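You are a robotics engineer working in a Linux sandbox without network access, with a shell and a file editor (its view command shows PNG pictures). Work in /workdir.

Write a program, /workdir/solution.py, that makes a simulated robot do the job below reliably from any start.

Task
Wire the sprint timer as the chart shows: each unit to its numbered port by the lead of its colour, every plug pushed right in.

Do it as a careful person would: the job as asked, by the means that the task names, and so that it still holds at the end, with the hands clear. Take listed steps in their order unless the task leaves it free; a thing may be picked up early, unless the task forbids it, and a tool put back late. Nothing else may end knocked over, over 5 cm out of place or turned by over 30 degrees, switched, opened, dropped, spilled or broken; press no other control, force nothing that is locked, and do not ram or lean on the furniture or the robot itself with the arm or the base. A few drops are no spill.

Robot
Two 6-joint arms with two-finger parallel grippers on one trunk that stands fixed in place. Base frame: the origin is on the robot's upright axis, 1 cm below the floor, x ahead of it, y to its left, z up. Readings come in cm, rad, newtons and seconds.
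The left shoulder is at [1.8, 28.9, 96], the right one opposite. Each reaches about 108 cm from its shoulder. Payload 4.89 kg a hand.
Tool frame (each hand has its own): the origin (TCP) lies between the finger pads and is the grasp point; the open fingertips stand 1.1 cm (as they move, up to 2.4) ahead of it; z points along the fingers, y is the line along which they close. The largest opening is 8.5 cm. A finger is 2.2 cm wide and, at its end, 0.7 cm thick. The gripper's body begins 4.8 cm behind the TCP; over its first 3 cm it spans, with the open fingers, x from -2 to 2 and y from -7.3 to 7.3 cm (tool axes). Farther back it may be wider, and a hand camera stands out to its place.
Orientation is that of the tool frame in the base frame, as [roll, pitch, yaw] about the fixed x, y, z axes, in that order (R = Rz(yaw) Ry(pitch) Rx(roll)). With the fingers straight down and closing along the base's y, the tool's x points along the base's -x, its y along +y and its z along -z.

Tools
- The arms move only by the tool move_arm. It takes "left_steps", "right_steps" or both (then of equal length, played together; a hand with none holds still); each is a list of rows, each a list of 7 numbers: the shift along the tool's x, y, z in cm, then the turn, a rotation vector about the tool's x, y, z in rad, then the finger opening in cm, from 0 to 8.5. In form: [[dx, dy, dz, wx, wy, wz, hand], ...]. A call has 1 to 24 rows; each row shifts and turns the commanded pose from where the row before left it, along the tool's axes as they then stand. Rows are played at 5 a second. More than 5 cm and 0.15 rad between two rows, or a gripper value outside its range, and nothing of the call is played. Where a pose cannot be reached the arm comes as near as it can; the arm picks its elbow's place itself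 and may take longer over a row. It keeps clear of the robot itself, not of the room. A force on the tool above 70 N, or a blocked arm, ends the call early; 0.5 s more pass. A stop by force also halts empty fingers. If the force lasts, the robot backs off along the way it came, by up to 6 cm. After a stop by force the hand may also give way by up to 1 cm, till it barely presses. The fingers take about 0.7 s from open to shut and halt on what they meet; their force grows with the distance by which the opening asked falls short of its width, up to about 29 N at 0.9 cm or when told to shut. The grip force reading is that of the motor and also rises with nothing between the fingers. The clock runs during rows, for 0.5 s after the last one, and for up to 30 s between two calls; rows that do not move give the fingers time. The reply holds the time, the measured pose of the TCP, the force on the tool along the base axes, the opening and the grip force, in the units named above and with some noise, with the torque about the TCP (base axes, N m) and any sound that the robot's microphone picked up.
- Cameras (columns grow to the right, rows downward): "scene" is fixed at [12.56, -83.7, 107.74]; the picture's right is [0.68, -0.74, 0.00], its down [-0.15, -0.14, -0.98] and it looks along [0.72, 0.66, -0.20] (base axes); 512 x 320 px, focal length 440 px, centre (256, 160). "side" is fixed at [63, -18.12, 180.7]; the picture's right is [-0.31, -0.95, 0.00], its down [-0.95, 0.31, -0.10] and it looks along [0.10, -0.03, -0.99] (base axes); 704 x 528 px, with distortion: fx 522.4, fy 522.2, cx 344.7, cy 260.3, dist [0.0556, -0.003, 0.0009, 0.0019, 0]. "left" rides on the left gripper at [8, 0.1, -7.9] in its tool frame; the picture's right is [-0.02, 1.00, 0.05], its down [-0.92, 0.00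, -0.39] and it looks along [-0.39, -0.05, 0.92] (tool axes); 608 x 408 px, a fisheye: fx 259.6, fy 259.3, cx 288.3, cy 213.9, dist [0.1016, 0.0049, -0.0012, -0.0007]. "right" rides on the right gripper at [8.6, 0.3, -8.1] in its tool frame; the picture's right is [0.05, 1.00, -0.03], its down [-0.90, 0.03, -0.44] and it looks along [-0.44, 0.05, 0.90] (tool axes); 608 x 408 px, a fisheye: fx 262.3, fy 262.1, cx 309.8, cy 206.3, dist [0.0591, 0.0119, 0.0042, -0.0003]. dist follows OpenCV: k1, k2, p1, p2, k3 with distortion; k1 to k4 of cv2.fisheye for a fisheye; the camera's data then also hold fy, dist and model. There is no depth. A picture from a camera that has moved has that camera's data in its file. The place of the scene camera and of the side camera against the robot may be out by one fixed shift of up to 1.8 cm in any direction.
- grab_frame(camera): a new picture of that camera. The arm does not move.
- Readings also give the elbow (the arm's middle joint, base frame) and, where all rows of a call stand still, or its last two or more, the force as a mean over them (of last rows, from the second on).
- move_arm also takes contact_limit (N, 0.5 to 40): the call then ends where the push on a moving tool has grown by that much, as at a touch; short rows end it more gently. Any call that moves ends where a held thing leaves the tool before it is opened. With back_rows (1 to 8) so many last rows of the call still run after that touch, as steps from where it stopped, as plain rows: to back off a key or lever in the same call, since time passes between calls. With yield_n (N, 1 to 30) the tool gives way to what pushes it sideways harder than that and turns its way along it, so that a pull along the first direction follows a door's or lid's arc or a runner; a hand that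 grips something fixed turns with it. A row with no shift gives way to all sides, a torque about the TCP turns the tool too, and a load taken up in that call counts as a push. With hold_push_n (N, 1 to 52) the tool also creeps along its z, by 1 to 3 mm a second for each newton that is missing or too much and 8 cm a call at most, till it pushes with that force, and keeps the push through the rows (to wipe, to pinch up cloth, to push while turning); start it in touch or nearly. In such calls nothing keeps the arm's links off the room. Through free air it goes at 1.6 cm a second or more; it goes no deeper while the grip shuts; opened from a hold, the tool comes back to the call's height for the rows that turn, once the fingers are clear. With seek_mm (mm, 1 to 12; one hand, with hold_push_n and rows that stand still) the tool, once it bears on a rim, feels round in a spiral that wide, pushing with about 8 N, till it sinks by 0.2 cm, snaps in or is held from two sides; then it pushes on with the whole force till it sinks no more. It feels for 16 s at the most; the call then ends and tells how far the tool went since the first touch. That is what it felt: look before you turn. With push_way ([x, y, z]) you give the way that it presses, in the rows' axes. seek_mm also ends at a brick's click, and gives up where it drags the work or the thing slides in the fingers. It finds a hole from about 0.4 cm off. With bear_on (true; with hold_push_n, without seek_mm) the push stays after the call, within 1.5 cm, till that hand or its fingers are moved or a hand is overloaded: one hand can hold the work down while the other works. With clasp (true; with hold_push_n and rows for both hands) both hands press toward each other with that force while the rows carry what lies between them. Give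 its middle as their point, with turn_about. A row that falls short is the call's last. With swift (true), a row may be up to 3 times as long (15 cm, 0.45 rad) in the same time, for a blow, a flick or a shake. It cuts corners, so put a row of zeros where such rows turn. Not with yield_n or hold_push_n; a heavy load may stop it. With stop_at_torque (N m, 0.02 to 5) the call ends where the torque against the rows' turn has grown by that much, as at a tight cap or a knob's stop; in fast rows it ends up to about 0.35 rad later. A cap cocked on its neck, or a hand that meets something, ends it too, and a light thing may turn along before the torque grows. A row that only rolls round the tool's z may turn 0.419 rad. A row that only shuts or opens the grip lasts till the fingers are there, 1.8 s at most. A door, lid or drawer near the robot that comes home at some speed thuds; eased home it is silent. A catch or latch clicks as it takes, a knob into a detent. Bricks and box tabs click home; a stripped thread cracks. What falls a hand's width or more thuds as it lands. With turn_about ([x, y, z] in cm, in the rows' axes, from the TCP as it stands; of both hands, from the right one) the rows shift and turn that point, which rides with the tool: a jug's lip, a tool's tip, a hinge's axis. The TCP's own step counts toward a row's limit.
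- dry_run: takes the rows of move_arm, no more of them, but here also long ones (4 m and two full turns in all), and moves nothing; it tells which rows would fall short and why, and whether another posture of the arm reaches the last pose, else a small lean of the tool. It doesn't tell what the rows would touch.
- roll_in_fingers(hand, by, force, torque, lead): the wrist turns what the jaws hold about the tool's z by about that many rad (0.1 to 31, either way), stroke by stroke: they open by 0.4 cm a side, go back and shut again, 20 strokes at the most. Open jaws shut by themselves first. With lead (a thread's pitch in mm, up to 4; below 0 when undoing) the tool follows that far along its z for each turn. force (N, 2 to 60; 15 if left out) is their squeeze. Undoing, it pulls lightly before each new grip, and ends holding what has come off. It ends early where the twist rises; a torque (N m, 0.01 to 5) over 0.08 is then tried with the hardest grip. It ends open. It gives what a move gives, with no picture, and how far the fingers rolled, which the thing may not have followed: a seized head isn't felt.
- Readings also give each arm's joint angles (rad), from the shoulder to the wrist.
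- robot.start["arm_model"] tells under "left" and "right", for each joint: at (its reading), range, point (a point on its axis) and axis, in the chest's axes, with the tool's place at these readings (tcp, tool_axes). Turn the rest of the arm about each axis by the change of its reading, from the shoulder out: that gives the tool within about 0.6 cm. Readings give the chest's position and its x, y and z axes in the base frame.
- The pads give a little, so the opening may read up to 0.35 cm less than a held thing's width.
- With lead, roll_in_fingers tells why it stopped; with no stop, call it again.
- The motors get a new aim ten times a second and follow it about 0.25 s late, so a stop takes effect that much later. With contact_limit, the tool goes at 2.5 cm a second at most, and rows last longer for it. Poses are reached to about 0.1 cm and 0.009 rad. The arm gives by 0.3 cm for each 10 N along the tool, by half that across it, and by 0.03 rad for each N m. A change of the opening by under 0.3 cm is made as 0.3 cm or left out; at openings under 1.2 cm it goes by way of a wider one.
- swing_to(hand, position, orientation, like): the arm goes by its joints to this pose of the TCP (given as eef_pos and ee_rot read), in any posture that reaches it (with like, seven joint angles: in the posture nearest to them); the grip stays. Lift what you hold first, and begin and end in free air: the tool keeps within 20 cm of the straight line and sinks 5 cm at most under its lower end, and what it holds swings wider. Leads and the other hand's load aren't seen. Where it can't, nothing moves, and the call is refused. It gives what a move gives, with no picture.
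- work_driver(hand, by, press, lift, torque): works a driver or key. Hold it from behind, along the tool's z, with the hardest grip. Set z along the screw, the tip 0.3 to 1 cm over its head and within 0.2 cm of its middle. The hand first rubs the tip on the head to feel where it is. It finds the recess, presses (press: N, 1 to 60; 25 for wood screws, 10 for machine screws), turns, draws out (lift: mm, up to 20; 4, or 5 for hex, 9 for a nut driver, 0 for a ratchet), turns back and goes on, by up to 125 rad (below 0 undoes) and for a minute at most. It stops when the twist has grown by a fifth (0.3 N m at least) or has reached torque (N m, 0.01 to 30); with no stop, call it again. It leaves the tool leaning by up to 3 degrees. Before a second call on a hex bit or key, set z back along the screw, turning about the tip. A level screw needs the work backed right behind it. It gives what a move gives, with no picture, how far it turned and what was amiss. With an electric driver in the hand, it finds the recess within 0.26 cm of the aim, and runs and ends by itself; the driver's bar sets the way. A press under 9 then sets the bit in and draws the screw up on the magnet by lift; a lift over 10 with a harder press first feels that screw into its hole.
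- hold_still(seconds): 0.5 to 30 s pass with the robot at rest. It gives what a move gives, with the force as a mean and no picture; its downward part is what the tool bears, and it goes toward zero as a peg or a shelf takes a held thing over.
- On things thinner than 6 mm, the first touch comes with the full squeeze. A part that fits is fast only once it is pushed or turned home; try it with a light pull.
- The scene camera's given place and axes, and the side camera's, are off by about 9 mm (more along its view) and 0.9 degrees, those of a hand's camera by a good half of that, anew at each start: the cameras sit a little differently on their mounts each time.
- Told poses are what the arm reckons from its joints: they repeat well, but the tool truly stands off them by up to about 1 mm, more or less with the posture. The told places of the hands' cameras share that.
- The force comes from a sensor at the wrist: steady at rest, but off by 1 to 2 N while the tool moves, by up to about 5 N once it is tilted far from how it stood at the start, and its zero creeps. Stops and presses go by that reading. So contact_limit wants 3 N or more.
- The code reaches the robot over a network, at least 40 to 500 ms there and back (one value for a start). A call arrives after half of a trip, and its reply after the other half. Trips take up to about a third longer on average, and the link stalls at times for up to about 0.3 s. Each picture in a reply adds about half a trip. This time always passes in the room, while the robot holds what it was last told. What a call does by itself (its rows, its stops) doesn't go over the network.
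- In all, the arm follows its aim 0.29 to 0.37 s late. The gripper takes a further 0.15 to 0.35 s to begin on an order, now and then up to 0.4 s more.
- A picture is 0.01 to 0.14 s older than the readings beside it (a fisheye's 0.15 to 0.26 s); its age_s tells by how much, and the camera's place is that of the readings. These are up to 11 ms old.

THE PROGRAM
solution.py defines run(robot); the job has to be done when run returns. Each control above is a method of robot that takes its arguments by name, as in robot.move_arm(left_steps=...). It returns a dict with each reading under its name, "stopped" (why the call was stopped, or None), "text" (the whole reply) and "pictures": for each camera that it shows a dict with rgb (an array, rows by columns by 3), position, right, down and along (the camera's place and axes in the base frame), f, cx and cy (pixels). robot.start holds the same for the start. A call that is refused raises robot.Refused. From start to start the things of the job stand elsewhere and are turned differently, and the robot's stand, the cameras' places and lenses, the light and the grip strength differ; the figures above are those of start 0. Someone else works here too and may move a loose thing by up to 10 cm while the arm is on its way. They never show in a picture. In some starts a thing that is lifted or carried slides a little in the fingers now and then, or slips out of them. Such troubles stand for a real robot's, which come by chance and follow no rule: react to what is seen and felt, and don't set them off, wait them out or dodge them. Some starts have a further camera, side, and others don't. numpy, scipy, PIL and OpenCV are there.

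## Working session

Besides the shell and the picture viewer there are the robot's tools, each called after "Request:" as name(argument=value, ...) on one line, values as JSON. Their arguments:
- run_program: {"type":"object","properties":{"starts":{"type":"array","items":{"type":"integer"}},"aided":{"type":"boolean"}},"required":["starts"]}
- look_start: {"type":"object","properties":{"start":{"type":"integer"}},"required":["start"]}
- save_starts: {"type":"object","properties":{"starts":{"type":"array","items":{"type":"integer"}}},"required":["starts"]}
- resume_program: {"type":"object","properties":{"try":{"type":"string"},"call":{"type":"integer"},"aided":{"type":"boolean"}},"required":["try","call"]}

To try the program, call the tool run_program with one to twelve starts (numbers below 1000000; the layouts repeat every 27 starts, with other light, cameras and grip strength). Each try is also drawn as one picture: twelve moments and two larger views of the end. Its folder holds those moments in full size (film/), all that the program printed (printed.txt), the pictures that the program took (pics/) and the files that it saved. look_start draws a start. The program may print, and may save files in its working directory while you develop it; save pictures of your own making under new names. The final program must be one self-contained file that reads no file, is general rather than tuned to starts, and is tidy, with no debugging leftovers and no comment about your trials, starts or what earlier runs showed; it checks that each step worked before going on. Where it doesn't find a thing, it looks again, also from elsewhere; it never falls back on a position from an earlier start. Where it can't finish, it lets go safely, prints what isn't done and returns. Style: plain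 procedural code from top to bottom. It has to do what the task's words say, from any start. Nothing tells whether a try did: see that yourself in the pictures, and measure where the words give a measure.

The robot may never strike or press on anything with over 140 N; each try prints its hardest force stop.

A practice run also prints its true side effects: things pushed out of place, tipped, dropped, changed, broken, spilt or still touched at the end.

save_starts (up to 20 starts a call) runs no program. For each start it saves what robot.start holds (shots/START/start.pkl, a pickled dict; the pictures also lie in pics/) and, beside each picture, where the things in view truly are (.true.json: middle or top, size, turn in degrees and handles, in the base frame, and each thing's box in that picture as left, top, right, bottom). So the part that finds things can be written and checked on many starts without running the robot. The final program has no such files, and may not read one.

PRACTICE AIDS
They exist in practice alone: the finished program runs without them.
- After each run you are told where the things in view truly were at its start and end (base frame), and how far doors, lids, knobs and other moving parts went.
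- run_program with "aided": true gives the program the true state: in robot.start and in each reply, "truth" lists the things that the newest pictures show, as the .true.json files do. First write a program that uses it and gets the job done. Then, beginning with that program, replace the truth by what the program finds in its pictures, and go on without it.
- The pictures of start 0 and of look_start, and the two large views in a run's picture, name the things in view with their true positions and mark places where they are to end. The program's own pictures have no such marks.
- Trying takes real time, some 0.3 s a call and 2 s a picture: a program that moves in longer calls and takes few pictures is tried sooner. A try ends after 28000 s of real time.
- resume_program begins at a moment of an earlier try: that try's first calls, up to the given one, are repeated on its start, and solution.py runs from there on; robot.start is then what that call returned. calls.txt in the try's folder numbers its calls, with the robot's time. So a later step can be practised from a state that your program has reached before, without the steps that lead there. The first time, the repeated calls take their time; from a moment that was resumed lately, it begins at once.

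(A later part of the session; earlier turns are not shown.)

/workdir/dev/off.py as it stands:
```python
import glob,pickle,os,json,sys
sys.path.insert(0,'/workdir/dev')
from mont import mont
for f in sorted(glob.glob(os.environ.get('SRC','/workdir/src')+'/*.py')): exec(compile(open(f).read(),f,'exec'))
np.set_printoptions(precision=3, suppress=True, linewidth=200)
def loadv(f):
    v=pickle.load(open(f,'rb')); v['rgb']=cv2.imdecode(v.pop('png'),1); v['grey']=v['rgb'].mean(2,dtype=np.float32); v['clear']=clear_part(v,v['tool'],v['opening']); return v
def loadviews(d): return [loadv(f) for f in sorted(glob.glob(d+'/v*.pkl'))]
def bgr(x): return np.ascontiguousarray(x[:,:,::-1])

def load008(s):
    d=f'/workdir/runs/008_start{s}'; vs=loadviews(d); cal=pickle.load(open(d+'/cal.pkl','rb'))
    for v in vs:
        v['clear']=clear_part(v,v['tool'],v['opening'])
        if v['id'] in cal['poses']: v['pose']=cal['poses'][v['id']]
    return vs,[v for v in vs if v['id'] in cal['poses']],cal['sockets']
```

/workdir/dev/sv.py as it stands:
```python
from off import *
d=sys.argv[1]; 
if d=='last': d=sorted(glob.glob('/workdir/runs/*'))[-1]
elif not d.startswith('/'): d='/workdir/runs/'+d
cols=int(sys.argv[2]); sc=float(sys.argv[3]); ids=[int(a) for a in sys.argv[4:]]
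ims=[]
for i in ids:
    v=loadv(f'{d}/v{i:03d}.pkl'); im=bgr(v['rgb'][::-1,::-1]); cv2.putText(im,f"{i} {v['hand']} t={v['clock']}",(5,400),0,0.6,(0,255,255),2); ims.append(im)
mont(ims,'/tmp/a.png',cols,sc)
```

Request:
run_program(starts=[216,234,219,221,222,223,225,232,233,235,236,237])

```text
start 216: the program ran to its end; ended at 2560 s after 785 calls; force stops 1, the hardest at 70 N; side effects: none; picture: runs/032_start216/film.png
truly, at the start (base frame, cm): green lead middle [62.4, -45.0, 74.4]; green plug middle [62.4, -27.6, 74.9], turned -7.0 degrees; green plug middle [66.5, -28.1, 74.9], turned -7.0 degrees; red lead middle [81.6, 5.3, 74.6]; red plug middle [75.0, -11.2, 74.9], turned 161.0 degrees; red plug middle [78.3, -11.3, 74.9], turned 162.0 degrees; yellow lead middle [72.7, 6.7, 74.4]; yellow plug middle [65.1, -9.0, 74.9], turned 161.0 degrees; yellow plug middle [68.9, -10.3, 74.9], turned 161.0 degrees; white lead middle [78.4, -50.9, 74.4]; white plug middle [78.4, -34.5, 74.9], turned 10.0 degrees; white plug middle [82.3, -33.8, 74.9], turned 11.0 degrees; blue lead middle [84.2, 6.4, 74.5]; blue plug middle [85.5, -10.8, 74.9], turned -174.0 degrees; blue plug middle [89.3, -10.4, 74.9], turned -176.0 degrees; orange lead middle [73.2, -40.4, 74.4]
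truly, at the end (base frame, cm): green lead middle [79.2, -3.1, 76.1]; green plug middle [97.5, 9.1, 78.2], turned -103.0 degrees; green plug middle [90.6, -21.0, 78.2], turned -103.0 degrees; red lead middle [82.5, -16.1, 77.2]; red plug middle [91.5, -16.7, 78.2], turned -103.0 degrees; red plug middle [95.3, -0.2, 78.2], turned -102.0 degrees; yellow lead middle [75.9, -18.0, 75.7]; yellow plug middle [88.6, -29.6, 78.2], turned -103.0 degrees; yellow plug middle [93.1, -9.4, 78.2], turned -103.0 degrees; white lead middle [80.3, -43.9, 75.4]; white plug middle [86.6, -38.2, 78.2], turned -103.0 degrees; white plug middle [84.9, -45.5, 78.2], turned -103.0 degrees; blue lead middle [79.9, -36.2, 77.3]; blue plug middle [87.6, -33.9, 78.2], turned 77.0 degrees; blue plug middle [82.9, -54.7, 78.2], turned -103.0 degrees; orange lead middle [73.5, -43.3, 75.5]
All plugs are home.

start 234: the program ran to its end; ended at 1676 s after 592 calls; force stops 0; side effects: none; picture: runs/032_start234/film.png
truly, at the start (base frame, cm): green lead middle [45.9, -46.6, 75.1]; green plug middle [48.3, -29.3, 75.5], turned -15.0 degrees; green plug middle [52.2, -30.4, 75.5], turned -15.0 degrees; red lead middle [72.0, 9.9, 75.1]; red plug middle [62.8, -4.9, 75.5], turned 155.0 degrees; red plug middle [66.4, -6.6, 75.5], turned 155.0 degrees; yellow lead middle [49.5, 0.4, 71.8]; yellow plug middle [53.1, -15.8, 75.5], turned 24.0 degrees; yellow plug middle [56.6, -13.8, 75.5], turned 25.0 degrees; white lead middle [62.9, -57.0, 75.1]; white plug middle [65.2, -39.7, 75.5], turned -20.0 degrees; white plug middle [69.1, -40.7, 75.5], turned -14.0 degrees; blue lead middle [77.5, -6.0, 75.1]; blue plug middle [69.5, -20.2, 75.5], turned 140.0 degrees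; blue plug middle [72.5, -22.8, 75.5], turned 140.0 degrees; orange lead middle [59.4, -41.3, 75.1]
truly, at the end (base frame, cm): green lead middle [66.6, 0.1, 76.3]; green plug middle [84.8, 11.6, 78.8], turned -103.0 degrees; green plug middle [77.7, -18.5, 78.8], turned -103.0 degrees; red lead middle [65.6, 0.5, 76.2]; red plug middle [78.6, -14.2, 78.8], turned -104.0 degrees; red plug middle [82.7, 2.3, 78.8], turned -104.0 degrees; yellow lead middle [70.3, -6.7, 77.0]; yellow plug middle [75.7, -27.1, 78.8], turned -103.0 degrees; yellow plug middle [80.5, -6.9, 78.8], turned 76.0 degrees; white lead middle [60.4, -45.3, 76.4]; white plug middle [71.9, -42.9, 78.8], turned -103.0 degrees; white plug middle [73.6, -35.6, 78.8], turned -103.0 degrees; blue lead middle [57.3, -36.8, 76.4]; blue plug middle [69.7, -52.2, 78.8], turned -104.0 degrees; blue plug middle [74.7, -31.4, 78.8], turned -103.0 degrees; orange lead middle [60.3, -39.5, 76.9]
All plugs are home.

start 219: the program ran to its end; ended at 1701 s after 640 calls; force stops 0; side effects: none; picture: runs/032_start219/film.png
truly, at the start (base frame, cm): green lead middle [54.3, -27.1, 75.1]; green plug middle [55.4, -9.7, 75.5], turned -10.0 degrees; green plug middle [59.4, -10.5, 75.5], turned -10.0 degrees; red lead middle [65.4, 27.2, 75.1]; red plug middle [65.7, 9.8, 75.5], turned -172.0 degrees; red plug middle [69.7, 10.3, 75.5], turned -172.0 degrees; yellow lead middle [63.0, 14.7, 75.1]; yellow plug middle [63.7, 0.3, 75.5], turned 151.0 degrees; yellow plug middle [67.2, -1.6, 75.5], turned 151.0 degrees; white lead middle [75.6, -26.0, 75.1]; white plug middle [73.5, -9.4, 75.5], turned 13.0 degrees; white plug middle [77.5, -8.5, 75.5], turned 13.0 degrees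; blue lead middle [78.4, 23.2, 75.1]; blue plug middle [76.2, 6.7, 75.5], turned 164.0 degrees; blue plug middle [80.0, 5.6, 75.5], turned 164.0 degrees; orange lead middle [64.8, -36.3, 75.1]
truly, at the end (base frame, cm): green lead middle [68.7, 19.2, 76.3]; green plug middle [84.3, 34.1, 78.8], turned -92.0 degrees; green plug middle [83.1, 3.3, 78.8], turned -92.0 degrees; red lead middle [67.1, 18.0, 76.3]; red plug middle [83.1, 7.7, 78.8], turned -92.0 degrees; red plug middle [83.9, 24.6, 78.8], turned -92.0 degrees; yellow lead middle [68.1, 1.6, 76.4]; yellow plug middle [82.7, -5.5, 78.8], turned -92.0 degrees; yellow plug middle [83.5, 15.1, 78.8], turned -92.0 degrees; white lead middle [71.2, -25.0, 76.3]; white plug middle [82.4, -14.3, 78.8], turned -92.0 degrees; white plug middle [82.1, -21.8, 78.8], turned -92.0 degrees; blue lead middle [66.0, -21.3, 76.1]; blue plug middle [81.7, -31.3, 78.8], turned -92.0 degrees; blue plug middle [82.6, -9.9, 78.8], turned -92.0 degrees; orange lead middle [67.1, -20.6, 76.2]
All plugs are home.

start 221: the program ran to its end; ended at 1546 s after 611 calls; force stops 0; side effects: none; picture: runs/032_start221/film.png
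truly, at the start (base frame, cm): green lead middle [65.6, -18.5, 73.5]; green plug middle [58.8, -2.5, 74.0], turned 16.0 degrees; green plug middle [62.7, -1.3, 74.0], turned 16.0 degrees; red lead middle [63.6, 37.1, 73.5]; red plug middle [63.7, 19.7, 74.0], turned -173.0 degrees; red plug middle [67.7, 20.2, 74.0], turned -173.0 degrees; yellow lead middle [57.3, 33.0, 73.5]; yellow plug middle [54.9, 15.7, 74.0], turned 179.0 degrees; yellow plug middle [58.9, 15.6, 74.0], turned 179.0 degrees; white lead middle [83.0, -25.2, 73.5]; white plug middle [77.7, -9.9, 74.0], turned 31.0 degrees; white plug middle [81.2, -7.8, 74.0], turned 31.0 degrees; blue lead middle [72.6, 37.5, 73.5]; blue plug middle [74.6, 20.2, 74.0], turned -167.0 degrees; blue plug middle [78.5, 21.1, 74.0], turned -167.0 degrees; orange lead middle [79.8, -27.8, 73.6]
truly, at the end (base frame, cm): green lead middle [66.8, 25.4, 75.3]; green plug middle [83.0, 12.3, 77.3], turned 96.0 degrees; green plug middle [79.7, 43.0, 77.3], turned -84.0 degrees; red lead middle [66.8, 22.2, 75.3]; red plug middle [82.5, 16.7, 77.3], turned -84.0 degrees; red plug middle [80.6, 33.6, 77.3], turned -84.0 degrees; yellow lead middle [71.0, 14.7, 75.6]; yellow plug middle [83.9, 3.6, 77.3], turned -84.0 degrees; yellow plug middle [81.7, 24.1, 77.3], turned -83.0 degrees; white lead middle [68.7, -6.9, 75.3]; white plug middle [84.9, -5.2, 77.3], turned -84.0 degrees; white plug middle [85.7, -12.6, 77.3], turned -84.0 degrees; blue lead middle [78.5, -8.6, 75.6]; blue plug middle [84.3, -0.8, 77.3], turned -84.0 degrees; blue plug middle [86.7, -22.1, 77.3], turned -84.0 degrees; orange lead middle [69.8, -13.4, 74.7]
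All plugs are home.

start 222: the program ran to its end; ended at 3237 s after 1069 calls; force stops 0; side effects: none; picture: runs/032_start222/film.png
truly, at the start (base frame, cm): green lead middle [60.2, -6.6, 74.3]; green plug middle [57.0, 10.9, 74.7], turned 5.0 degrees; green plug middle [60.3, 10.3, 74.7], turned 1.0 degrees; red lead middle [57.0, 52.6, 74.2]; red plug middle [58.6, 35.2, 74.7], turned -168.0 degrees; red plug middle [62.6, 36.1, 74.7], turned -168.0 degrees; yellow lead middle [48.1, 48.5, 74.2]; yellow plug middle [49.5, 31.2, 74.7], turned -169.0 degrees; yellow plug middle [53.4, 32.0, 74.7], turned -169.0 degrees; white lead middle [79.2, 8.0, 74.2]; white plug middle [72.8, 23.2, 74.7], turned 32.0 degrees; white plug middle [76.2, 25.4, 74.7], turned 32.0 degrees; blue lead middle [65.1, 52.4, 74.2]; blue plug middle [67.8, 35.2, 74.7], turned -165.0 degrees; blue plug middle [71.7, 36.2, 74.7], turned -165.0 degrees; orange lead middle [64.2, 0.4, 74.3]
truly, at the end (base frame, cm): green lead middle [65.2, 41.1, 75.8]; green plug middle [69.5, 65.2, 78.0], turned -75.0 degrees; green plug middle [77.2, 35.3, 78.0], turned -75.0 degrees; red lead middle [59.0, 44.6, 75.4]; red plug middle [71.9, 56.1, 78.0], turned -75.0 degrees; red plug middle [76.2, 39.6, 78.0], turned -76.0 degrees; yellow lead middle [61.1, 36.8, 75.8]; yellow plug middle [79.4, 26.8, 78.0], turned -76.0 degrees; yellow plug middle [74.3, 46.9, 78.0], turned -76.0 degrees; white lead middle [68.3, 13.9, 75.5]; white plug middle [83.5, 11.0, 78.0], turned -75.0 degrees; white plug middle [81.6, 18.3, 78.0], turned 104.0 degrees; blue lead middle [71.8, 17.5, 76.1]; blue plug middle [80.4, 22.5, 78.0], turned 105.0 degrees; blue plug middle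 [85.8, 1.9, 78.0], turned -76.0 degrees; orange lead middle [73.3, 13.1, 75.4]
All plugs are home.

start 223: the program ran to its end; ended at 2107 s after 711 calls; force stops 0; side effects: none; picture: runs/032_start223/film.png
truly, at the start (base frame, cm): green lead middle [47.2, -42.5, 74.7]; green plug middle [50.2, -25.3, 75.1], turned -17.0 degrees; green plug middle [54.1, -26.5, 75.1], turned -17.0 degrees; red lead middle [66.9, 17.7, 74.8]; red plug middle [62.3, 1.2, 75.2], turned 171.0 degrees; red plug middle [65.8, 0.1, 75.1], turned 171.0 degrees; yellow lead middle [63.9, 6.2, 74.8]; yellow plug middle [52.6, -7.0, 75.1], turned 147.0 degrees; yellow plug middle [56.0, -9.5, 75.1], turned 146.0 degrees; white lead middle [67.8, -44.8, 74.7]; white plug middle [67.0, -28.6, 75.1], turned 15.0 degrees; white plug middle [71.0, -27.5, 75.1], turned 15.0 degrees; blue lead middle [74.7, 18.7, 74.8]; blue plug middle [71.7, 2.0, 75.1], turned 160.0 degrees; blue plug middle [74.0, 1.4, 75.1], turned 175.0 degrees; orange lead middle [62.8, -29.5, 74.7]
truly, at the end (base frame, cm): green lead middle [69.3, 4.0, 76.7]; green plug middle [84.1, 23.7, 78.4], turned -100.0 degrees; green plug middle [78.9, -6.8, 78.4], turned -100.0 degrees; red lead middle [65.2, 7.3, 76.1]; red plug middle [79.6, -2.4, 78.4], turned -100.0 degrees; red plug middle [82.5, 14.3, 78.4], turned -100.0 degrees; yellow lead middle [67.0, 0.7, 76.5]; yellow plug middle [80.9, 5.0, 78.4], turned -100.0 degrees; yellow plug middle [77.4, -15.4, 78.4], turned -100.0 degrees; white lead middle [62.5, -31.6, 75.9]; white plug middle [74.5, -31.5, 78.4], turned -100.0 degrees; white plug middle [75.8, -24.1, 78.4], turned -100.0 degrees; blue lead middle [58.9,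 -28.3, 75.9]; blue plug middle [72.9, -40.8, 78.4], turned -100.0 degrees; blue plug middle [76.6, -19.8, 78.4], turned -100.0 degrees; orange lead middle [66.5, -24.2, 76.9]
All plugs are home.

start 225: the program ran to its end; ended at 1544 s after 553 calls; force stops 0; side effects: none; picture: runs/032_start225/film.png
truly, at the start (base frame, cm): green lead middle [43.1, -34.0, 68.3]; green plug middle [49.9, -20.0, 74.1], turned 145.0 degrees; green plug middle [52.4, -23.1, 74.1], turned 140.0 degrees; red lead middle [64.3, 26.9, 73.8]; red plug middle [60.9, 10.8, 74.1], turned -178.0 degrees; red plug middle [64.7, 8.8, 74.1], turned 174.0 degrees; yellow lead middle [59.8, 18.7, 73.8]; yellow plug middle [50.8, 3.7, 74.1], turned 158.0 degrees; yellow plug middle [54.5, 2.1, 74.1], turned 154.0 degrees; white lead middle [70.2, -27.8, 73.7]; white plug middle [70.2, -10.3, 74.1], turned -7.0 degrees; white plug middle [74.2, -10.8, 74.1], turned -7.0 degrees; blue lead middle [68.6, 13.4, 73.7]; blue plug middle [61.2, -2.3, 74.1], turned 160.0 degrees; blue plug middle [64.8, -3.6, 74.1], turned 160.0 degrees; orange lead middle [58.9, -31.0, 73.7]
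truly, at the end (base frame, cm): green lead middle [64.5, 16.6, 76.3]; green plug middle [78.4, 29.9, 77.4], turned 88.0 degrees; green plug middle [77.2, -1.0, 77.4], turned -92.0 degrees; red lead middle [61.7, 12.4, 75.8]; red plug middle [78.0, 20.4, 77.4], turned -92.0 degrees; red plug middle [77.3, 3.4, 77.4], turned -92.0 degrees; yellow lead middle [62.8, 5.8, 75.4]; yellow plug middle [76.8, -9.8, 77.4], turned -92.0 degrees; yellow plug middle [77.6, 10.9, 77.4], turned -92.0 degrees; white lead middle [64.4, -29.4, 74.7]; white plug middle [76.2, -26.1, 77.4], turned -92.0 degrees; white plug middle [76.4, -18.6, 77.4], turned -92.0 degrees; blue lead middle [71.8, -16.6, 78.5]; blue plug middle [76.6, -14.2, 77.4], turned -92.0 degrees; blue plug middle [75.8, -35.5, 77.4], turned -93.0 degrees; orange lead middle [61.7, -25.2, 74.9]
All plugs are home.

start 232: the program ran to its end; ended at 1869 s after 686 calls; force stops 0; side effects: none; picture: runs/032_start232/film.png
truly, at the start (base frame, cm): green lead middle [64.6, -1.2, 74.0]; green plug middle [58.3, 14.3, 74.4], turned 4.0 degrees; green plug middle [61.7, 16.4, 74.4], turned 18.0 degrees; red lead middle [61.5, 54.3, 74.1]; red plug middle [61.0, 37.0, 74.4], turned -179.0 degrees; red plug middle [66.6, 37.3, 74.4], turned -172.0 degrees; yellow lead middle [60.6, 42.5, 74.0]; yellow plug middle [56.2, 25.5, 74.4], turned 175.0 degrees; yellow plug middle [60.0, 25.3, 74.4], turned 172.0 degrees; white lead middle [81.4, 6.7, 74.0]; white plug middle [75.3, 23.0, 74.4], turned 14.0 degrees; white plug middle [79.3, 24.0, 74.4], turned 14.0 degrees; blue lead middle [72.4, 49.2, 74.0]; blue plug middle [72.7, 31.8, 74.4], turned -173.0 degrees; blue plug middle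 [76.6, 32.3, 74.4], turned -173.0 degrees; orange lead middle [67.0, -8.4, 74.1]
truly, at the end (base frame, cm): green lead middle [65.4, 42.3, 75.3]; green plug middle [71.7, 65.2, 77.7], turned -77.0 degrees; green plug middle [78.8, 35.1, 77.7], turned -76.0 degrees; red lead middle [62.3, 46.4, 75.5]; red plug middle [77.8, 39.4, 77.7], turned -77.0 degrees; red plug middle [73.9, 56.0, 77.7], turned -77.0 degrees; yellow lead middle [65.3, 39.6, 75.4]; yellow plug middle [80.8, 26.6, 77.7], turned -77.0 degrees; yellow plug middle [76.1, 46.7, 77.7], turned -77.0 degrees; white lead middle [74.2, 4.4, 75.0]; white plug middle [82.7, 18.0, 77.7], turned -77.0 degrees; white plug middle [84.5, 10.7, 77.7], turned -77.0 degrees; blue lead middle [76.8, 13.2, 75.7]; blue plug middle [86.7, 1.5, 77.7], turned -77.0 degrees; blue plug middle [81.7, 22.3, 77.7], turned -77.0 degrees; orange lead middle [73.2, 15.1, 75.2]
All plugs are home.

start 233: the program ran to its end; ended at 2209 s after 749 calls; force stops 0; side effects: none; picture: runs/032_start233/film.png
truly, at the start (base frame, cm): green lead middle [47.2, -45.8, 73.9]; green plug middle [49.5, -28.5, 74.3], turned -14.0 degrees; green plug middle [53.4, -29.5, 74.3], turned -14.0 degrees; red lead middle [70.1, 13.7, 73.9]; red plug middle [63.3, -1.7, 74.3], turned 162.0 degrees; red plug middle [66.3, -3.8, 74.3], turned 162.0 degrees; yellow lead middle [61.7, 4.7, 73.9]; yellow plug middle [52.5, -10.9, 74.3], turned 155.0 degrees; yellow plug middle [56.8, -11.3, 74.3], turned 159.0 degrees; white lead middle [58.6, -43.5, 73.9]; white plug middle [65.4, -27.4, 74.3], turned -30.0 degrees; white plug middle [68.9, -29.4, 74.3], turned -30.0 degrees; blue lead middle [75.7, 1.8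, 73.9]; blue plug middle [69.3, -14.4, 74.3], turned 165.0 degrees; blue plug middle [73.1, -15.4, 74.3], turned 165.0 degrees; orange lead middle [59.7, -31.0, 74.0]
truly, at the end (base frame, cm): green lead middle [69.4, 9.3, 74.9]; green plug middle [86.7, 18.6, 77.6], turned -105.0 degrees; green plug middle [78.7, -11.2, 77.6], turned -105.0 degrees; red lead middle [65.9, 4.8, 75.0]; red plug middle [80.0, -7.0, 77.6], turned -105.0 degrees; red plug middle [84.2, 9.5, 77.6], turned -105.0 degrees; yellow lead middle [64.5, -4.4, 75.5]; yellow plug middle [76.5, -19.7, 77.6], turned -105.0 degrees; yellow plug middle [81.9, 0.3, 77.6], turned -105.0 degrees; white lead middle [58.3, -35.0, 74.9]; white plug middle [72.4, -35.5, 77.6], turned -105.0 degrees; white plug middle [74.3, -28.3, 77.6], turned -104.0 degrees; blue lead middle [68.2, -26.1, 75.6]; blue plug middle [75.4, -24.0, 77.6], turned -105.0 degrees; blue plug middle [69.9, -44.7, 77.6], turned -105.0 degrees; orange lead middle [59.2, -30.3, 74.9]
All plugs are home.

start 235: the program ran to its end; ended at 1521 s after 562 calls; force stops 0; side effects: none; picture: runs/032_start235/film.png
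truly, at the start (base frame, cm): green lead middle [59.8, -24.6, 74.1]; green plug middle [61.6, -7.2, 74.5], turned -13.0 degrees; green plug middle [65.6, -8.1, 74.5], turned -13.0 degrees; red lead middle [73.7, 15.8, 74.1]; red plug middle [70.9, -1.4, 74.5], turned 178.0 degrees; red plug middle [74.9, -1.6, 74.5], turned 178.0 degrees; yellow lead middle [66.3, 21.6, 74.1]; yellow plug middle [61.0, 5.0, 74.5], turned 169.0 degrees; yellow plug middle [64.9, 4.2, 74.5], turned 169.0 degrees; white lead middle [77.8, -37.6, 74.1]; white plug middle [77.8, -20.2, 74.5], turned -6.0 degrees; white plug middle [81.7, -20.6, 74.5], turned -6.0 degrees; blue lead middle [81.7, 22.9, 74.1]; blue plug middle [80.1, 5.6, 74.5], turned -179.0 degrees; blue plug middle [84.1, 5.6, 74.5], turned -179.0 degrees; orange lead middle [74.2, -27.2, 74.1]
truly, at the end (base frame, cm): green lead middle [74.6, 18.1, 75.4]; green plug middle [89.3, 31.7, 77.8], turned -92.0 degrees; green plug middle [88.0, 0.9, 77.8], turned -92.0 degrees; red lead middle [73.6, 14.5, 75.3]; red plug middle [88.2, 5.2, 77.8], turned -92.0 degrees; red plug middle [88.8, 22.2, 77.8], turned -92.0 degrees; yellow lead middle [73.9, 7.3, 75.8]; yellow plug middle [87.8, -8.0, 77.8], turned -92.0 degrees; yellow plug middle [88.6, 12.7, 77.8], turned -92.0 degrees; white lead middle [77.1, -28.7, 75.1]; white plug middle [87.2, -24.2, 77.8], turned -92.0 degrees; white plug middle [87.5, -16.7, 77.8], turned -92.0 degrees; blue lead middle [71.3, -21.2, 75.2]; blue plug middle [86.9, -33.7, 77.8], turned -92.0 degrees; blue plug middle [87.6, -12.3, 77.8], turned -92.0 degrees; orange lead middle [73.2, -20.5, 75.4]
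All plugs are home.

start 236: the program ran to its end; ended at 1821 s after 634 calls; force stops 0; side effects: none; picture: runs/032_start236/film.png
truly, at the start (base frame, cm): green lead middle [45.4, -42.4, 73.3]; green plug middle [51.9, -26.2, 73.8], turned -29.0 degrees; green plug middle [55.4, -28.1, 73.8], turned -29.0 degrees; red lead middle [66.4, -2.1, 73.4]; red plug middle [62.6, -19.1, 73.8], turned 174.0 degrees; red plug middle [66.7, -19.5, 73.8], turned 174.0 degrees; yellow lead middle [59.4, 6.1, 73.4]; yellow plug middle [55.9, -10.9, 73.8], turned 175.0 degrees; yellow plug middle [59.9, -11.3, 73.8], turned 175.0 degrees; white lead middle [68.8, -55.6, 73.4]; white plug middle [67.2, -39.8, 73.8], turned 21.0 degrees; white plug middle [71.0, -38.3, 73.8], turned 21.0 degrees; blue lead middle [71.7, -11.8, 73.4]; blue plug middle [68.8, -28.9, 73.8], turned 177.0 degrees; blue plug middle [72.8, -29.2, 73.8], turned 177.0 degrees; orange lead middle [57.4, -52.0, 73.4]
truly, at the end (base frame, cm): green lead middle [71.2, -3.8, 75.0]; green plug middle [87.3, 6.0, 77.1], turned -105.0 degrees; green plug middle [79.5, -23.9, 77.1], turned -105.0 degrees; red lead middle [68.2, -6.0, 74.9]; red plug middle [84.9, -3.2, 77.1], turned -104.0 degrees; red plug middle [80.7, -19.6, 77.1], turned -105.0 degrees; yellow lead middle [66.2, -14.8, 74.7]; yellow plug middle [77.3, -32.4, 77.1], turned -105.0 degrees; yellow plug middle [82.5, -12.4, 77.1], turned -105.0 degrees; white lead middle [61.0, -46.9, 74.8]; white plug middle [75.1, -40.9, 77.1], turned -104.0 degrees; white plug middle [73.2, -48.2, 77.1], turned -105.0 degrees; blue lead middle [67.5, -41.9, 76.6]; blue plug middle [70.9, -57.4, 77.1], turned -105.0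 degrees; blue plug middle [76.2, -36.6, 77.1], turned -105.0 degrees; orange lead middle [58.7, -43.7, 74.6]
All plugs are home.

start 237: the program ran to its end; ended at 2042 s after 727 calls; force stops 0; side effects: none; picture: runs/032_start237/film.png
truly, at the start (base frame, cm): green lead middle [62.4, -29.1, 74.1]; green plug middle [58.7, -12.1, 74.5], turned 6.0 degrees; green plug middle [62.8, -11.7, 74.5], turned 6.0 degrees; red lead middle [64.6, 27.4, 74.1]; red plug middle [64.9, 10.0, 74.5], turned -172.0 degrees; red plug middle [68.9, 10.5, 74.5], turned -172.0 degrees; yellow lead middle [59.6, 18.8, 74.1]; yellow plug middle [56.7, 2.4, 74.5], turned 163.0 degrees; yellow plug middle [60.6, 1.2, 74.5], turned 163.0 degrees; white lead middle [77.7, -18.5, 74.1]; white plug middle [76.9, -1.1, 74.5], turned -4.0 degrees; white plug middle [80.9, -1.3, 74.5], turned -4.0 degrees; blue lead middle [76.0, 33.8, 74.1]; blue plug middle [72.6, 16.8, 74.5], turned 173.0 degrees; blue plug middle [76.5, 16.4, 74.5], turned 173.0 degrees; orange lead middle [68.7, -19.1, 74.1]
truly, at the end (base frame, cm): green lead middle [66.6, 22.9, 75.1]; green plug middle [79.4, 40.9, 77.8], turned -84.0 degrees; green plug middle [82.6, 10.1, 77.8], turned -85.0 degrees; red lead middle [64.8, 22.9, 75.3]; red plug middle [82.2, 14.5, 77.8], turned -84.0 degrees; red plug middle [80.5, 31.4, 77.8], turned -84.0 degrees; yellow lead middle [72.4, 18.8, 76.7]; yellow plug middle [81.4, 22.0, 77.8], turned -84.0 degrees; yellow plug middle [83.4, 1.4, 77.8], turned -84.0 degrees; white lead middle [68.2, -13.5, 75.2]; white plug middle [85.0, -14.9, 77.8], turned -85.0 degrees; white plug middle [84.3, -7.4, 77.8], turned -84.0 degrees; blue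 lead middle [71.5, -14.7, 75.4]; blue plug middle [85.8, -24.3, 77.8], turned -85.0 degrees; blue plug middle [83.9, -3.0, 77.8], turned -84.0 degrees; orange lead middle [72.8, -15.7, 75.6]
All plugs are home.
```

```bash
cd /workdir/dev; ls ../runs/032_start216 | grep -v pkl; grep -h WIRING ../runs/032*/log.txt | sort | uniq -c; for d in ../runs/029_start216 ../runs/032*; do echo $d $(grep GAP $d/log.txt | tail -13 | sed 's/GAP //; s/,.*,s/\//' | tr '\n' ' ') $(grep END $d/log.txt | sed 's/[a-z'"'"': ]//g'); done; grep -n -B12 -A6 "above\|overload\|70 N" ../runs/032_start216/log.txt | cut -c1-230 | head -50
```

```text
calls.txt
film
film.png
log.txt
pics
printed.txt
solution.py
     12 WIRING {'red': [10, 8], 'green': [11, 7], 'orange': [0, 6], 'yellow': [9, 5], 'blue': [1, 4], 'white': [2, 3]}
../runs/029_start216 0.00/0.81 0.00/0.75 0.03/0.87 0.03/0.91 0.00/0.84 0.00/0.81 0.00/0.89 -0.03/0.80 0.00/0.88 0.00/0.91 0.00/0.84 0.00/0.78 END[]{1,2,0,1,5,2}2164.693
../runs/032_start216 0.00/0.78 0.03/0.73 0.00/0.82 0.00/0.90 0.00/0.82 0.00/0.87 0.00/0.84 0.00/0.84 -0.03/0.90 -0.03/0.91 0.00/0.85 0.00/0.80 END[]{0,3,0,2,11,1}2556.1110
../runs/032_start219 0.00/0.85 0.00/0.84 0.03/0.85 0.03/0.93 0.00/0.86 0.03/0.87 0.00/0.84 0.00/0.84 -0.03/0.89 0.00/0.90 0.00/0.87 0.00/0.83 END[]{2,1,1,1,3,1}1697.868
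../runs/032_start221 0.11/0.42 0.00/0.78 0.00/0.74 0.11/0.84 0.03/0.88 -0.03/0.76 0.00/0.85 0.00/0.89 0.00/0.88 0.00/0.86 0.00/0.90 0.00/0.87 0.00/0.87 END[]{1,0,0,1,1,4}1543.465
../runs/032_start222 -0.03/0.91 -0.03/0.91 0.03/0.78 0.11/0.90 0.00/0.94 0.00/0.85 0.00/0.91 -0.03/0.94 0.00/0.90 0.03/0.90 0.03/0.92 0.00/0.91 -0.03/0.92 END[]{1,3,0,1,4,13}3232.9159
../runs/032_start223 0.00/0.80 0.00/0.80 0.00/0.87 0.00/0.86 0.00/0.85 0.00/0.80 0.00/0.79 0.03/0.82 0.00/0.83 0.00/0.90 -0.03/0.91 -0.05/0.88 END[]{2,3,1,0,3,3}2103.182
../runs/032_start225 0.00/0.79 0.00/0.75 0.00/0.79 0.00/0.77 0.00/0.83 0.00/0.86 0.00/0.84 0.00/0.79 0.00/0.88 0.00/0.91 0.00/0.89 0.00/0.88 END[]{0,0,0,2,1,1}1540.556
../runs/032_start232 0.08/0.42 0.03/0.84 0.03/0.78 0.00/0.87 0.00/0.93 0.00/0.85 0.00/0.90 0.00/0.91 0.00/0.90 0.00/0.92 0.03/0.93 0.00/0.91 0.00/0.88 END[]{2,0,0,1,3,3}1866.172
../runs/032_start233 0.00/0.86 0.03/0.86 0.00/0.72 0.00/0.86 0.00/0.90 0.03/0.67 -0.03/0.85 0.00/0.84 -0.03/0.84 0.00/0.88 0.00/0.87 -0.03/0.86 -0.03/0.85 END[]{1,2,3,0,4,1}2205.371
../runs/032_start234 0.00/0.88 0.03/0.75 0.00/0.93 0.00/0.94 0.00/0.81 0.00/0.84 0.00/0.86 0.00/0.82 0.00/0.88 0.00/0.90 0.00/0.89 0.00/0.81 END[]{2,0,0,0,3,1}1672.863
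../runs/032_start235 0.00/0.74 0.00/0.85 0.00/0.76 0.00/0.93 0.00/0.95 0.00/0.79 0.00/0.85 0.00/0.85 -0.03/0.90 0.00/0.90 0.00/0.91 -0.03/0.91 0.00/0.88 END[]{0,0,1,0,3,0}1518.155
../runs/032_start236 0.00/0.89 0.00/0.82 0.00/0.93 0.03/0.96 0.00/0.80 0.00/0.91 0.00/0.87 0.00/0.86 0.00/0.90 0.00/0.94 0.03/0.89 0.00/0.80 END[]{2,0,0,0,3,3}1817.581
../runs/032_start237 0.00/0.90 0.00/0.76 0.00/0.82 0.00/0.87 0.03/0.84 0.00/0.87 -0.08/0.90 0.00/0.88 0.00/0.81 0.00/0.86 0.00/0.89 0.03/0.88 -0.03/0.84 END[]{1,2,0,0,6,1}2028.069
599-   mv r ok travel 8.0 miss=0.13 t=2025.5 p=[-13.94, -18.98, 25.12] a=[-0.1, 0.0, -0.2] F=[0.4, -0.9, -0.3] w=8.48 g=0.1  
600-   mv l ok travel  miss=0.13 t=2028.6 p=[-17.88, 19.04, 25.02] a=[0.3, -0.3, 0.0] F=[0.2, 0.2, 0.1] w=8.48 g=0.1  
601-   look 109 left overview 2030.0
602-   look 110 right overview 2032.1
603-CHOICE blue(-13,7,-105)s0.72>4 r FIRM c5 o0.1 (0,12,0) d-4 | blue(-13,7,-105)s0.72 blue(-11,12,99)s0.62 white(-2,-15,69)s0.57
604-   mv l ok travel  miss=0.08 t=2037.9 p=[-20.05, 52.06, 30.01] a=[0.3, -0.2, -0.1] F=[0.2, 0.0, -0.1] w=8.48 g=0.1  
605-   mv r ok travel 8.0 miss=0.12 t=2048.0 p=[-14.31, 1.02, 15.44] a=[-104.8, 0.5, -0.2] F=[0.3, -0.5, -0.2] w=8.48 g=0.0  
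606-   look 111 right close_look 2049.4
607-PLAN blue(-13,7,-105)s0.79>4 r shift c33 o4.3 (0,0,0) d5
608-   mv r ok travel 8.0 miss=0.12 t=2053.5 p=[-13.8, 2.91, 15.48] a=[-104.8, 0.5, -0.2] F=[0.0, -1.1, -0.1] w=1.48 g=0.1  
609-   mv r ok travel 8.0 miss=0.11 t=2058.6 p=[-13.83, 2.85, 5.55] a=[-104.8, 0.4, -0.2] F=[0.3, -1.1, -0.3] w=1.48 g=0.0  
610-   mv r ok take 6 miss=0.21 t=2061.3 p=[-13.77, 2.82, 2.77] a=[-104.8, 0.3, 0.2] F=[1.5, -1.4, 5.0] w=1.48 g=0.5  
611:   mv r NO grip  miss=0.63 t=2062.7 p=[-13.6, 2.73, 3.15] a=[-104.9, 0.3, 0.7] F=[3.7, -4.0, 1.9] w=0.28 g=26.8 and): the force on the tool passed its limit at 70 N (the readings are from after the stop); the commande ['stops 
612-TAKE w0.28
613:   mv r ok draw_out 8.0 miss=0.21 t=2066.0 p=[-15.02, -1.98, 3.73] a=[-104.9, 0.1, 0.7] F=[0.5, -0.7, -0.4] w=0.28 g=26.4  ['stops so far: 1, the hardest at 70 N']
614-LAY (-16,-5,-105)
615:   mv r NO drag 12.0 miss=1.03 t=2070.3 p=[-15.69, -5.05, 4.24] a=[-104.9, -0.3, 1.3] F=[5.8, 0.1, 0.5] w=0.28 g=26.6 and): the force on the tool changed by as much as was asked; the commanded pose now lies on the row's lin ['
616:   mv r ok ease 16.0 miss=0.21 t=2072.5 p=[-15.19, -2.14, 4.12] a=[-104.9, -0.1, 0.9] F=[-0.1, -0.9, -0.6] w=0.28 g=26.5  ['stops so far: 1, the hardest at 70 N']
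617:   mv r ok set_down 5 miss=0.21 t=2073.8 p=[-15.2, -2.17, 3.32] a=[-104.9, -0.1, 0.9] F=[0.7, -1.1, 0.0] w=0.28 g=27.0  ['stops so far: 1, the hardest at 70 N']
618:   mv r ok grip  miss=0.21 t=2075.4 p=[-15.2, -2.16, 3.33] a=[-104.9, -0.1, 0.9] F=[0.1, -1.5, -0.1] w=2.95 g=0.1  ['stops so far: 1, the hardest at 70 N']
619:   mv r ok let_go 16.0 miss=0.24 t=2077.9 p=[-15.29, -2.07, 6.3] a=[-104.9, -0.1, 0.9] F=[0.7, -1.3, -1.2] w=2.95 g=0.0  ['stops so far: 1, the hardest at 70 N']
620:   mv r ok let_go 5 miss=0.13 t=2082.5 p=[-15.21, -2.14, 15.44] a=[-104.9, -0.1, 0.9] F=[0.1, -1.0, -0.5] w=2.95 g=0.2  ['stops so far: 1, the hardest at 70 N']
621:   mv r ok travel 8.0 miss=0.11 t=2092.1 p=[-14.01, -18.96, 24.9] a=[-0.1, -0.2, -0.0] F=[0.4, -1.1, -1.1] w=8.53 g=0.0  ['stops so far: 1, the hardest at 70 N']
622:   mv l ok travel  miss=0.08 t=2095.2 p=[-17.94, 18.99, 24.99] a=[0.3, -0.3, 0.0] F=[-0.3, 0.1, -0.5] w=8.48 g=0.1  ['stops so far: 1, the hardest at 70 N']
623-   look 112 left overview 2096.6
624-   look 113 right overview 2098.6
625-CHOICE blue(-9,7,-78)s0.70>4 r shift c-1 o2.9 (0,0,0) d5 | blue(-13,7,-114)s0.72 blue(-9,7,-78)s0.70 white(-2,-15,-96)s0.56
626:   mv l ok travel  miss=0.11 t=2104.6 p=[-20.06, 52.09, 29.98] a=[0.3, -0.2, -0.1] F=[-0.5, -0.6, -0.3] w=8.48 g=0.0  ['stops so far: 1, the hardest at 70 N']
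627:   mv r ok travel 8.0 miss=0.18 t=2114.9 p=[-8.01, 0.71, 15.41] a=[-78.2, -0.1, -0.5] F=[0.4, -0.8, -0.7] w=8.53 g=0.1  ['stops so far: 1, the hardest at 70 N']
628-   look 114 right close_look 2116.4
629-PLAN blue(-9,7,-81)s0.85>4 r shift c12 o2.9 (0,0,0) d5
630:   mv r ok travel 8.0 miss=0.16 t=2121.2 p=[-8.87, 3.94, 15.42] a=[-81.0, 0.0, -0.5] F=[0.5, -1.0, -0.6] w=2.37 g=0.1  ['stops so far: 1, the hardest at 70 N']
631:   mv r ok travel 8.0 miss=0.15 t=2126.2 p=[-8.9, 3.88, 5.59] a=[-81.0, -0.1, -0.5] F=[0.3, -1.2, -0.5] w=2.37 g=0.0  ['stops so far: 1, the hardest at 70 N']
632:   mv r ok settle  miss=0.07 t=2127.4 p=[-8.75, 3.9, 5.56] a=[-81.0, 0.3, -0.1] F=[0.2, -1.4, -0.4] w=2.37 g=0.0  ['stops so far: 1, the hardest at 70 N']
633:   mv r ok take 6 miss=0.10 t=2130.0 p=[-8.8, 3.9, 2.54] a=[-81.0, 0.3, -0.2] F=[0.5, -0.9, -0.5] w=2.37 g=0.1  ['stops so far: 1, the hardest at 70 N']
634:   mv r ok grip  miss=0.09 t=2131.6 p=[-8.81, 3.89, 2.55] a=[-81.0, -0.0, 0.2] F=[0.7, -0.9, 0.1] w=0.6 g=25.3  ['stops so far: 1, the hardest at 70 N']
635-TAKE w0.60
636:   mv r ok draw_out 8.0 miss=0.09 t=2134.9 p=[-8.0, -1.04, 3.24] a=[-81.0, -0.0, 0.2] F=[-0.6, -0.1, -1.2] w=0.6 g=25.9  ['stops so far: 1, the hardest at 70 N']
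637-LAY (-9,-10,-86)
638:   mv r ok drag 12.5 miss=0.10 t=2141.3 p=[-8.89, -9.84, 2.79] a=[-86.0, -0.1, 0.2] F=[-0.6, -0.6, 2.6] w=0.6 g=25.0  ['stops so far: 1, the hardest at 70 N']
639:   mv r ok grip  miss=0.12 t=2143.1 p=[-8.87, -9.79, 2.71] a=[-86.0, -0.1, 0.2] F=[0.3, 1.4, 0.7] w=2.95 g=0.1  ['stops so far: 1, the hardest at 70 N']
640:   mv r ok let_go 16.0 miss=0.09 t=2145.3 p=[-8.86, -9.88, 5.68] a=[-86.0, -0.0, 0.2] F=[0.6, -1.0, -0.8] w=3.0 g=0.1  ['stops so far: 1, the hardest at 70 N']
641:   mv r ok let_go 5 miss=0.13 t=2150.3 p=[-8.9, -9.87, 15.42] a=[-86.0, -0.0, 0.2] F=[0.4, -1.1, -1.3] w=3.0 g=0.1  ['stops so far: 1, the hardest at 70 N']
642:   mv r ok travel 8.0 miss=0.12 t=2157.9 p=[-14.02, -18.93, 24.91] a=[0.0, 0.1, -0.1] F=[0.1, -1.1, -1.2] w=8.53 g=0.0  ['stops so far: 1, the hardest at 70 N']
643:   mv l ok travel  miss=0.20 t=2161.9 p=[-17.91, 19.17, 25.05] a=[0.3, -0.2, 0.0] F=[0.3, 0.1, -0.5] w=8.48 g=0.1  ['stops so far: 1, the hardest at 70 N']
644-   look 115 left overview 2163.3
645-   look 116 right overview 2165.4
646-CHOICE blue(-10,-5,-90)s1.01>4 r shift c-6 o2.9 (0,0,0) d5 | yellow(-13,-5,-162)s0.57 blue(-10,-5,-90)s1.01 blue(-12,-3,-108)s0.94 blue(-11,-0,63)s0.60 blue(-10,4,87)s0.57
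647:   mv l ok travel  miss=0.07 t=2172.5 p=[-20.0, 51.96, 29.97] a=[0.3, -0.2, 0.0] F=[-0.0, 0.1, -0.4] w=8.48 g=0.0  ['stops so far: 1, the hardest at 70 N']
648:   mv r ok travel 8.0 miss=0.12 t=2178.9 p=[-9.73, -11.37, 15.43] a=[-90.0, -0.0, 0.1] F=[0.2, -1.4, -0.4] w=8.53 g=0.0  ['stops so far: 1, the hardest at 70 N']
```

```bash
cd /workdir/dev && python lg.py 032_start222 | cut -c1-200
```

```text
== 032_start222
  ok v18:green(-26,-13,81)>11 
v23 green(-18,-3,9)s0.95>7 l shift c20 o-3.0 (0,0,0) d-4 w0.64 LAY (-15,1,26)
v26 green(-12,2,30)s0.98>7 l FIRM c-26 o-0.3 (0,12,0)
v26 blue(-6,10,-90)s1.05>4 l FIRM c2 o-0.3 (0,12,15) EARLY w1.36 LAY (-13,7,-124)
  ok v29:green(-12,2,30)>7 v34:orange(-12,-9,9)>6 
v39 orange(-9,2,-69)s0.97>0 l shift c21 o-0.7 (0,0,0) d-4 w1.48 NO:draw_out(lost) LAY (-12,-3,-91) NO:drag NO:ease(lost)
v42 orange(-8,3,-69)s0.95>0 l shift c27 o-0.7 (0,0,0) d-4 w1.48 NO:draw_out(lost) LAY (-12,-3,-93) NO:drag NO:ease(lost)
v45 orange(-8,3,-69)s0.96>0 l shift c31 o2.9 (0,0,8) d-4 w0.64 LAY (-12,-7,-94)
  ok v48:orange(-12,-4,-90)>0 
v53 white(-4,-3,105)s1.00>3 l shift c14 o-0.3 (0,0,-22) w1.40 LAY (-10,3,121)
  ok v56:white(-18,-5,126)>2 
v61 white(-11,3,117)s0.85>3 l shift c30 o2.9 (0,0,0) d5 NO:take w0.00
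v64 white(-11,3,117)s0.85>3 l shift c30 o2.9 (0,0,0) d5 NO:take w0.00
v67 white(-11,3,117)s0.85>3 l shift c32 o-3.0 (0,0,0) d-4 w0.71 LAY (-18,2,151) NO:let_go
v70 white(-18,6,129)s1.00>3 l FIRM c13 o-0.7 (0,12,0) d-4 w1.40 NO:drag LAY (-20,-8,-136) NO:drag NO:let_go NO:let_go
v73 blue(-10,9,-72)s0.98>4 l shift c12 o2.9 (0,0,0) w0.64 LAY (-20,-7,-109) NO:drag NO:set_down
v76 blue(-14,3,-99)s1.04>1 l shift c30 o-3.0 (0,0,0) d-4 NO:take w0.69 LAY (-17,-3,-108) NO:let_go
  ok v79:blue(-20,-2,-120)>1 
v84 blue(-17,-9,-111)s0.96>4 l shift c12 o2.9 (0,0,0) w0.64 LAY (-17,-23,-97)
  ok v87:blue(-17,-20,-99)>4 v92:yellow(-22,11,-75)>9 v97:yellow(-28,11,-90)>5 v102:red(-19,12,-96)>10 
v107 red(-14,12,-93)s0.98>8 l shift c29 o-0.3 (0,0,0) d-4 w1.36 LAY (-11,8,-74)
  ok v110:red(-11,8,-72)>8 
v119 white(-2,-19,-6)s0.70>3 l FIRM c-67 o-0.7 (0,12,0)
v126 white none CORD white(-7,-17,-16) l shift c10 o0.0 (0,0,0) d-4 CORD white(-4,-19,-6) l shift c13 o0.0 (0,12,0) d-4 w0.69 NO:drag NO:drag
v133 white none CORD white(-12,-16,-16) l shift c13 o0.0 (0,0,0) d-4 CORD white(-13,-16,-21) l shift c17 o0.0 (0,0,0) d-4 w0.24 NO:drag
v140 white none CORD white(-15,-15,-10) l shift c15 o0.0 (0,0,0) d-4 CORD white(-15,-15,-20) l shift c16 o0.0 (0,0,0) w0.28 NO:drag
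v147 white none CORD white(-6,-18,-13) l shift c17 o0.0 (0,0,0) d-4 CORD white(-4,-18,-3) l shift c18 o0.0 (0,12,0) d-4 w0.84 NO:drag NO:drag
v154 white none CORD white(-14,-10,65) l shift c11 o0.0 (0,0,0) d-4 CORD white(-14,-7,80) l shift c13 o0.0 (0,0,0) d-4 w0.36
v157 white none CORD white(-13,-12,-58) l shift c22 o0.0 (0,0,0) CORD white(-13,-12,-53) l shift c17 o0.0 (0,0,0) w0.24 pop
v160 white(-10,3,-48)s0.83>3 l FIRM c0 o-0.3 (0,12,0) d-4 w1.40 FIT 0.02,0.22,17,s0.88 NO:enter NO:enter(seek1.85) g-0.16s0.8 w1.40 SNAP-15 g0.03s0.4 
v179 white(-10,-22,-39)s0.88>2 l shift c18 o-3.0 (0,0,0) d-4 w0.28 LAY (-15,-25,-85)
v182 white(-15,-29,-84)s1.02>2 l FIRM c0 o-0.3 (0,12,0) w1.40 FIT 0.06,-0.10,1,s0.90 SNAP-13 g0.11s0.9 
END [] {'red': 1, 'orange': 3, 'yellow': 0, 'green': 1, 'blue': 4, 'white': 13} 3232.9 cpu 159
```

```bash
cd /workdir/dev && python sv.py 032_start222 3 0.9 69 72 114 127 156 158; grep -n -B8 -A2 "pop" ../runs/032_start222/log.txt | cut -c1-170
```

```text
841-CORD white(-13,-12,-53)s0.00>None l shift c17 o0.0 (0,0,0) d-0
842-   mv l ok travel 8.0 miss=0.10 t=2724.4 p=[-13.3, -12.01, 15.42] a=[-52.6, 0.2, -0.1] F=[-0.9, -0.5, 1.5] w=3.0 g=0.1  
843-   mv l ok travel 8.0 miss=0.13 t=2730.2 p=[-13.28, -12.03, 5.5] a=[-52.6, 0.1, -0.1] F=[-1.3, -0.1, 2.0] w=3.0 g=0.1  
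844-   mv l ok settle  miss=0.05 t=2732.2 p=[-13.3, -12.06, 5.6] a=[-52.6, 0.1, -0.1] F=[-1.1, 0.3, 1.8] w=3.0 g=0.1  
845-   mv l ok take 6 miss=0.06 t=2734.7 p=[-13.29, -12.06, 2.58] a=[-52.6, 0.1, -0.1] F=[-1.2, 0.0, 1.5] w=3.0 g=0.1  
846-   mv l ok grip  miss=0.05 t=2736.5 p=[-13.29, -12.07, 2.59] a=[-52.6, 0.1, -0.1] F=[-1.5, -0.3, 1.8] w=0.24 g=27.7  
847-TAKE w0.24
848-   mv l ok drag 13.5 miss=0.05 t=2737.8 p=[-13.27, -12.08, 3.59] a=[-52.6, 0.1, -0.1] F=[-0.2, -1.0, 0.9] w=0.24 g=28.0  
849:   mv l ok drag 13.5 miss=0.05 t=2743.5 p=[-21.89, -20.05, 3.58] a=[-52.6, 0.1, -0.1] F=[-0.8, 0.5, 1.8] w=0.24 g=28.2  ['heard: pop']
850-   mv l ok set_down 5 miss=0.04 t=2744.6 p=[-21.86, -20.06, 3.25] a=[-52.6, 0.1, -0.1] F=[-0.5, 0.2, 2.0] w=0.24 g=27.9  
851-   mv l ok grip  miss=0.03 t=2746.4 p=[-21.88, -20.06, 3.24] a=[-52.6, 0.1, -0.1] F=[-0.4, 0.1, 1.8] w=3.04 g=0.1  
```

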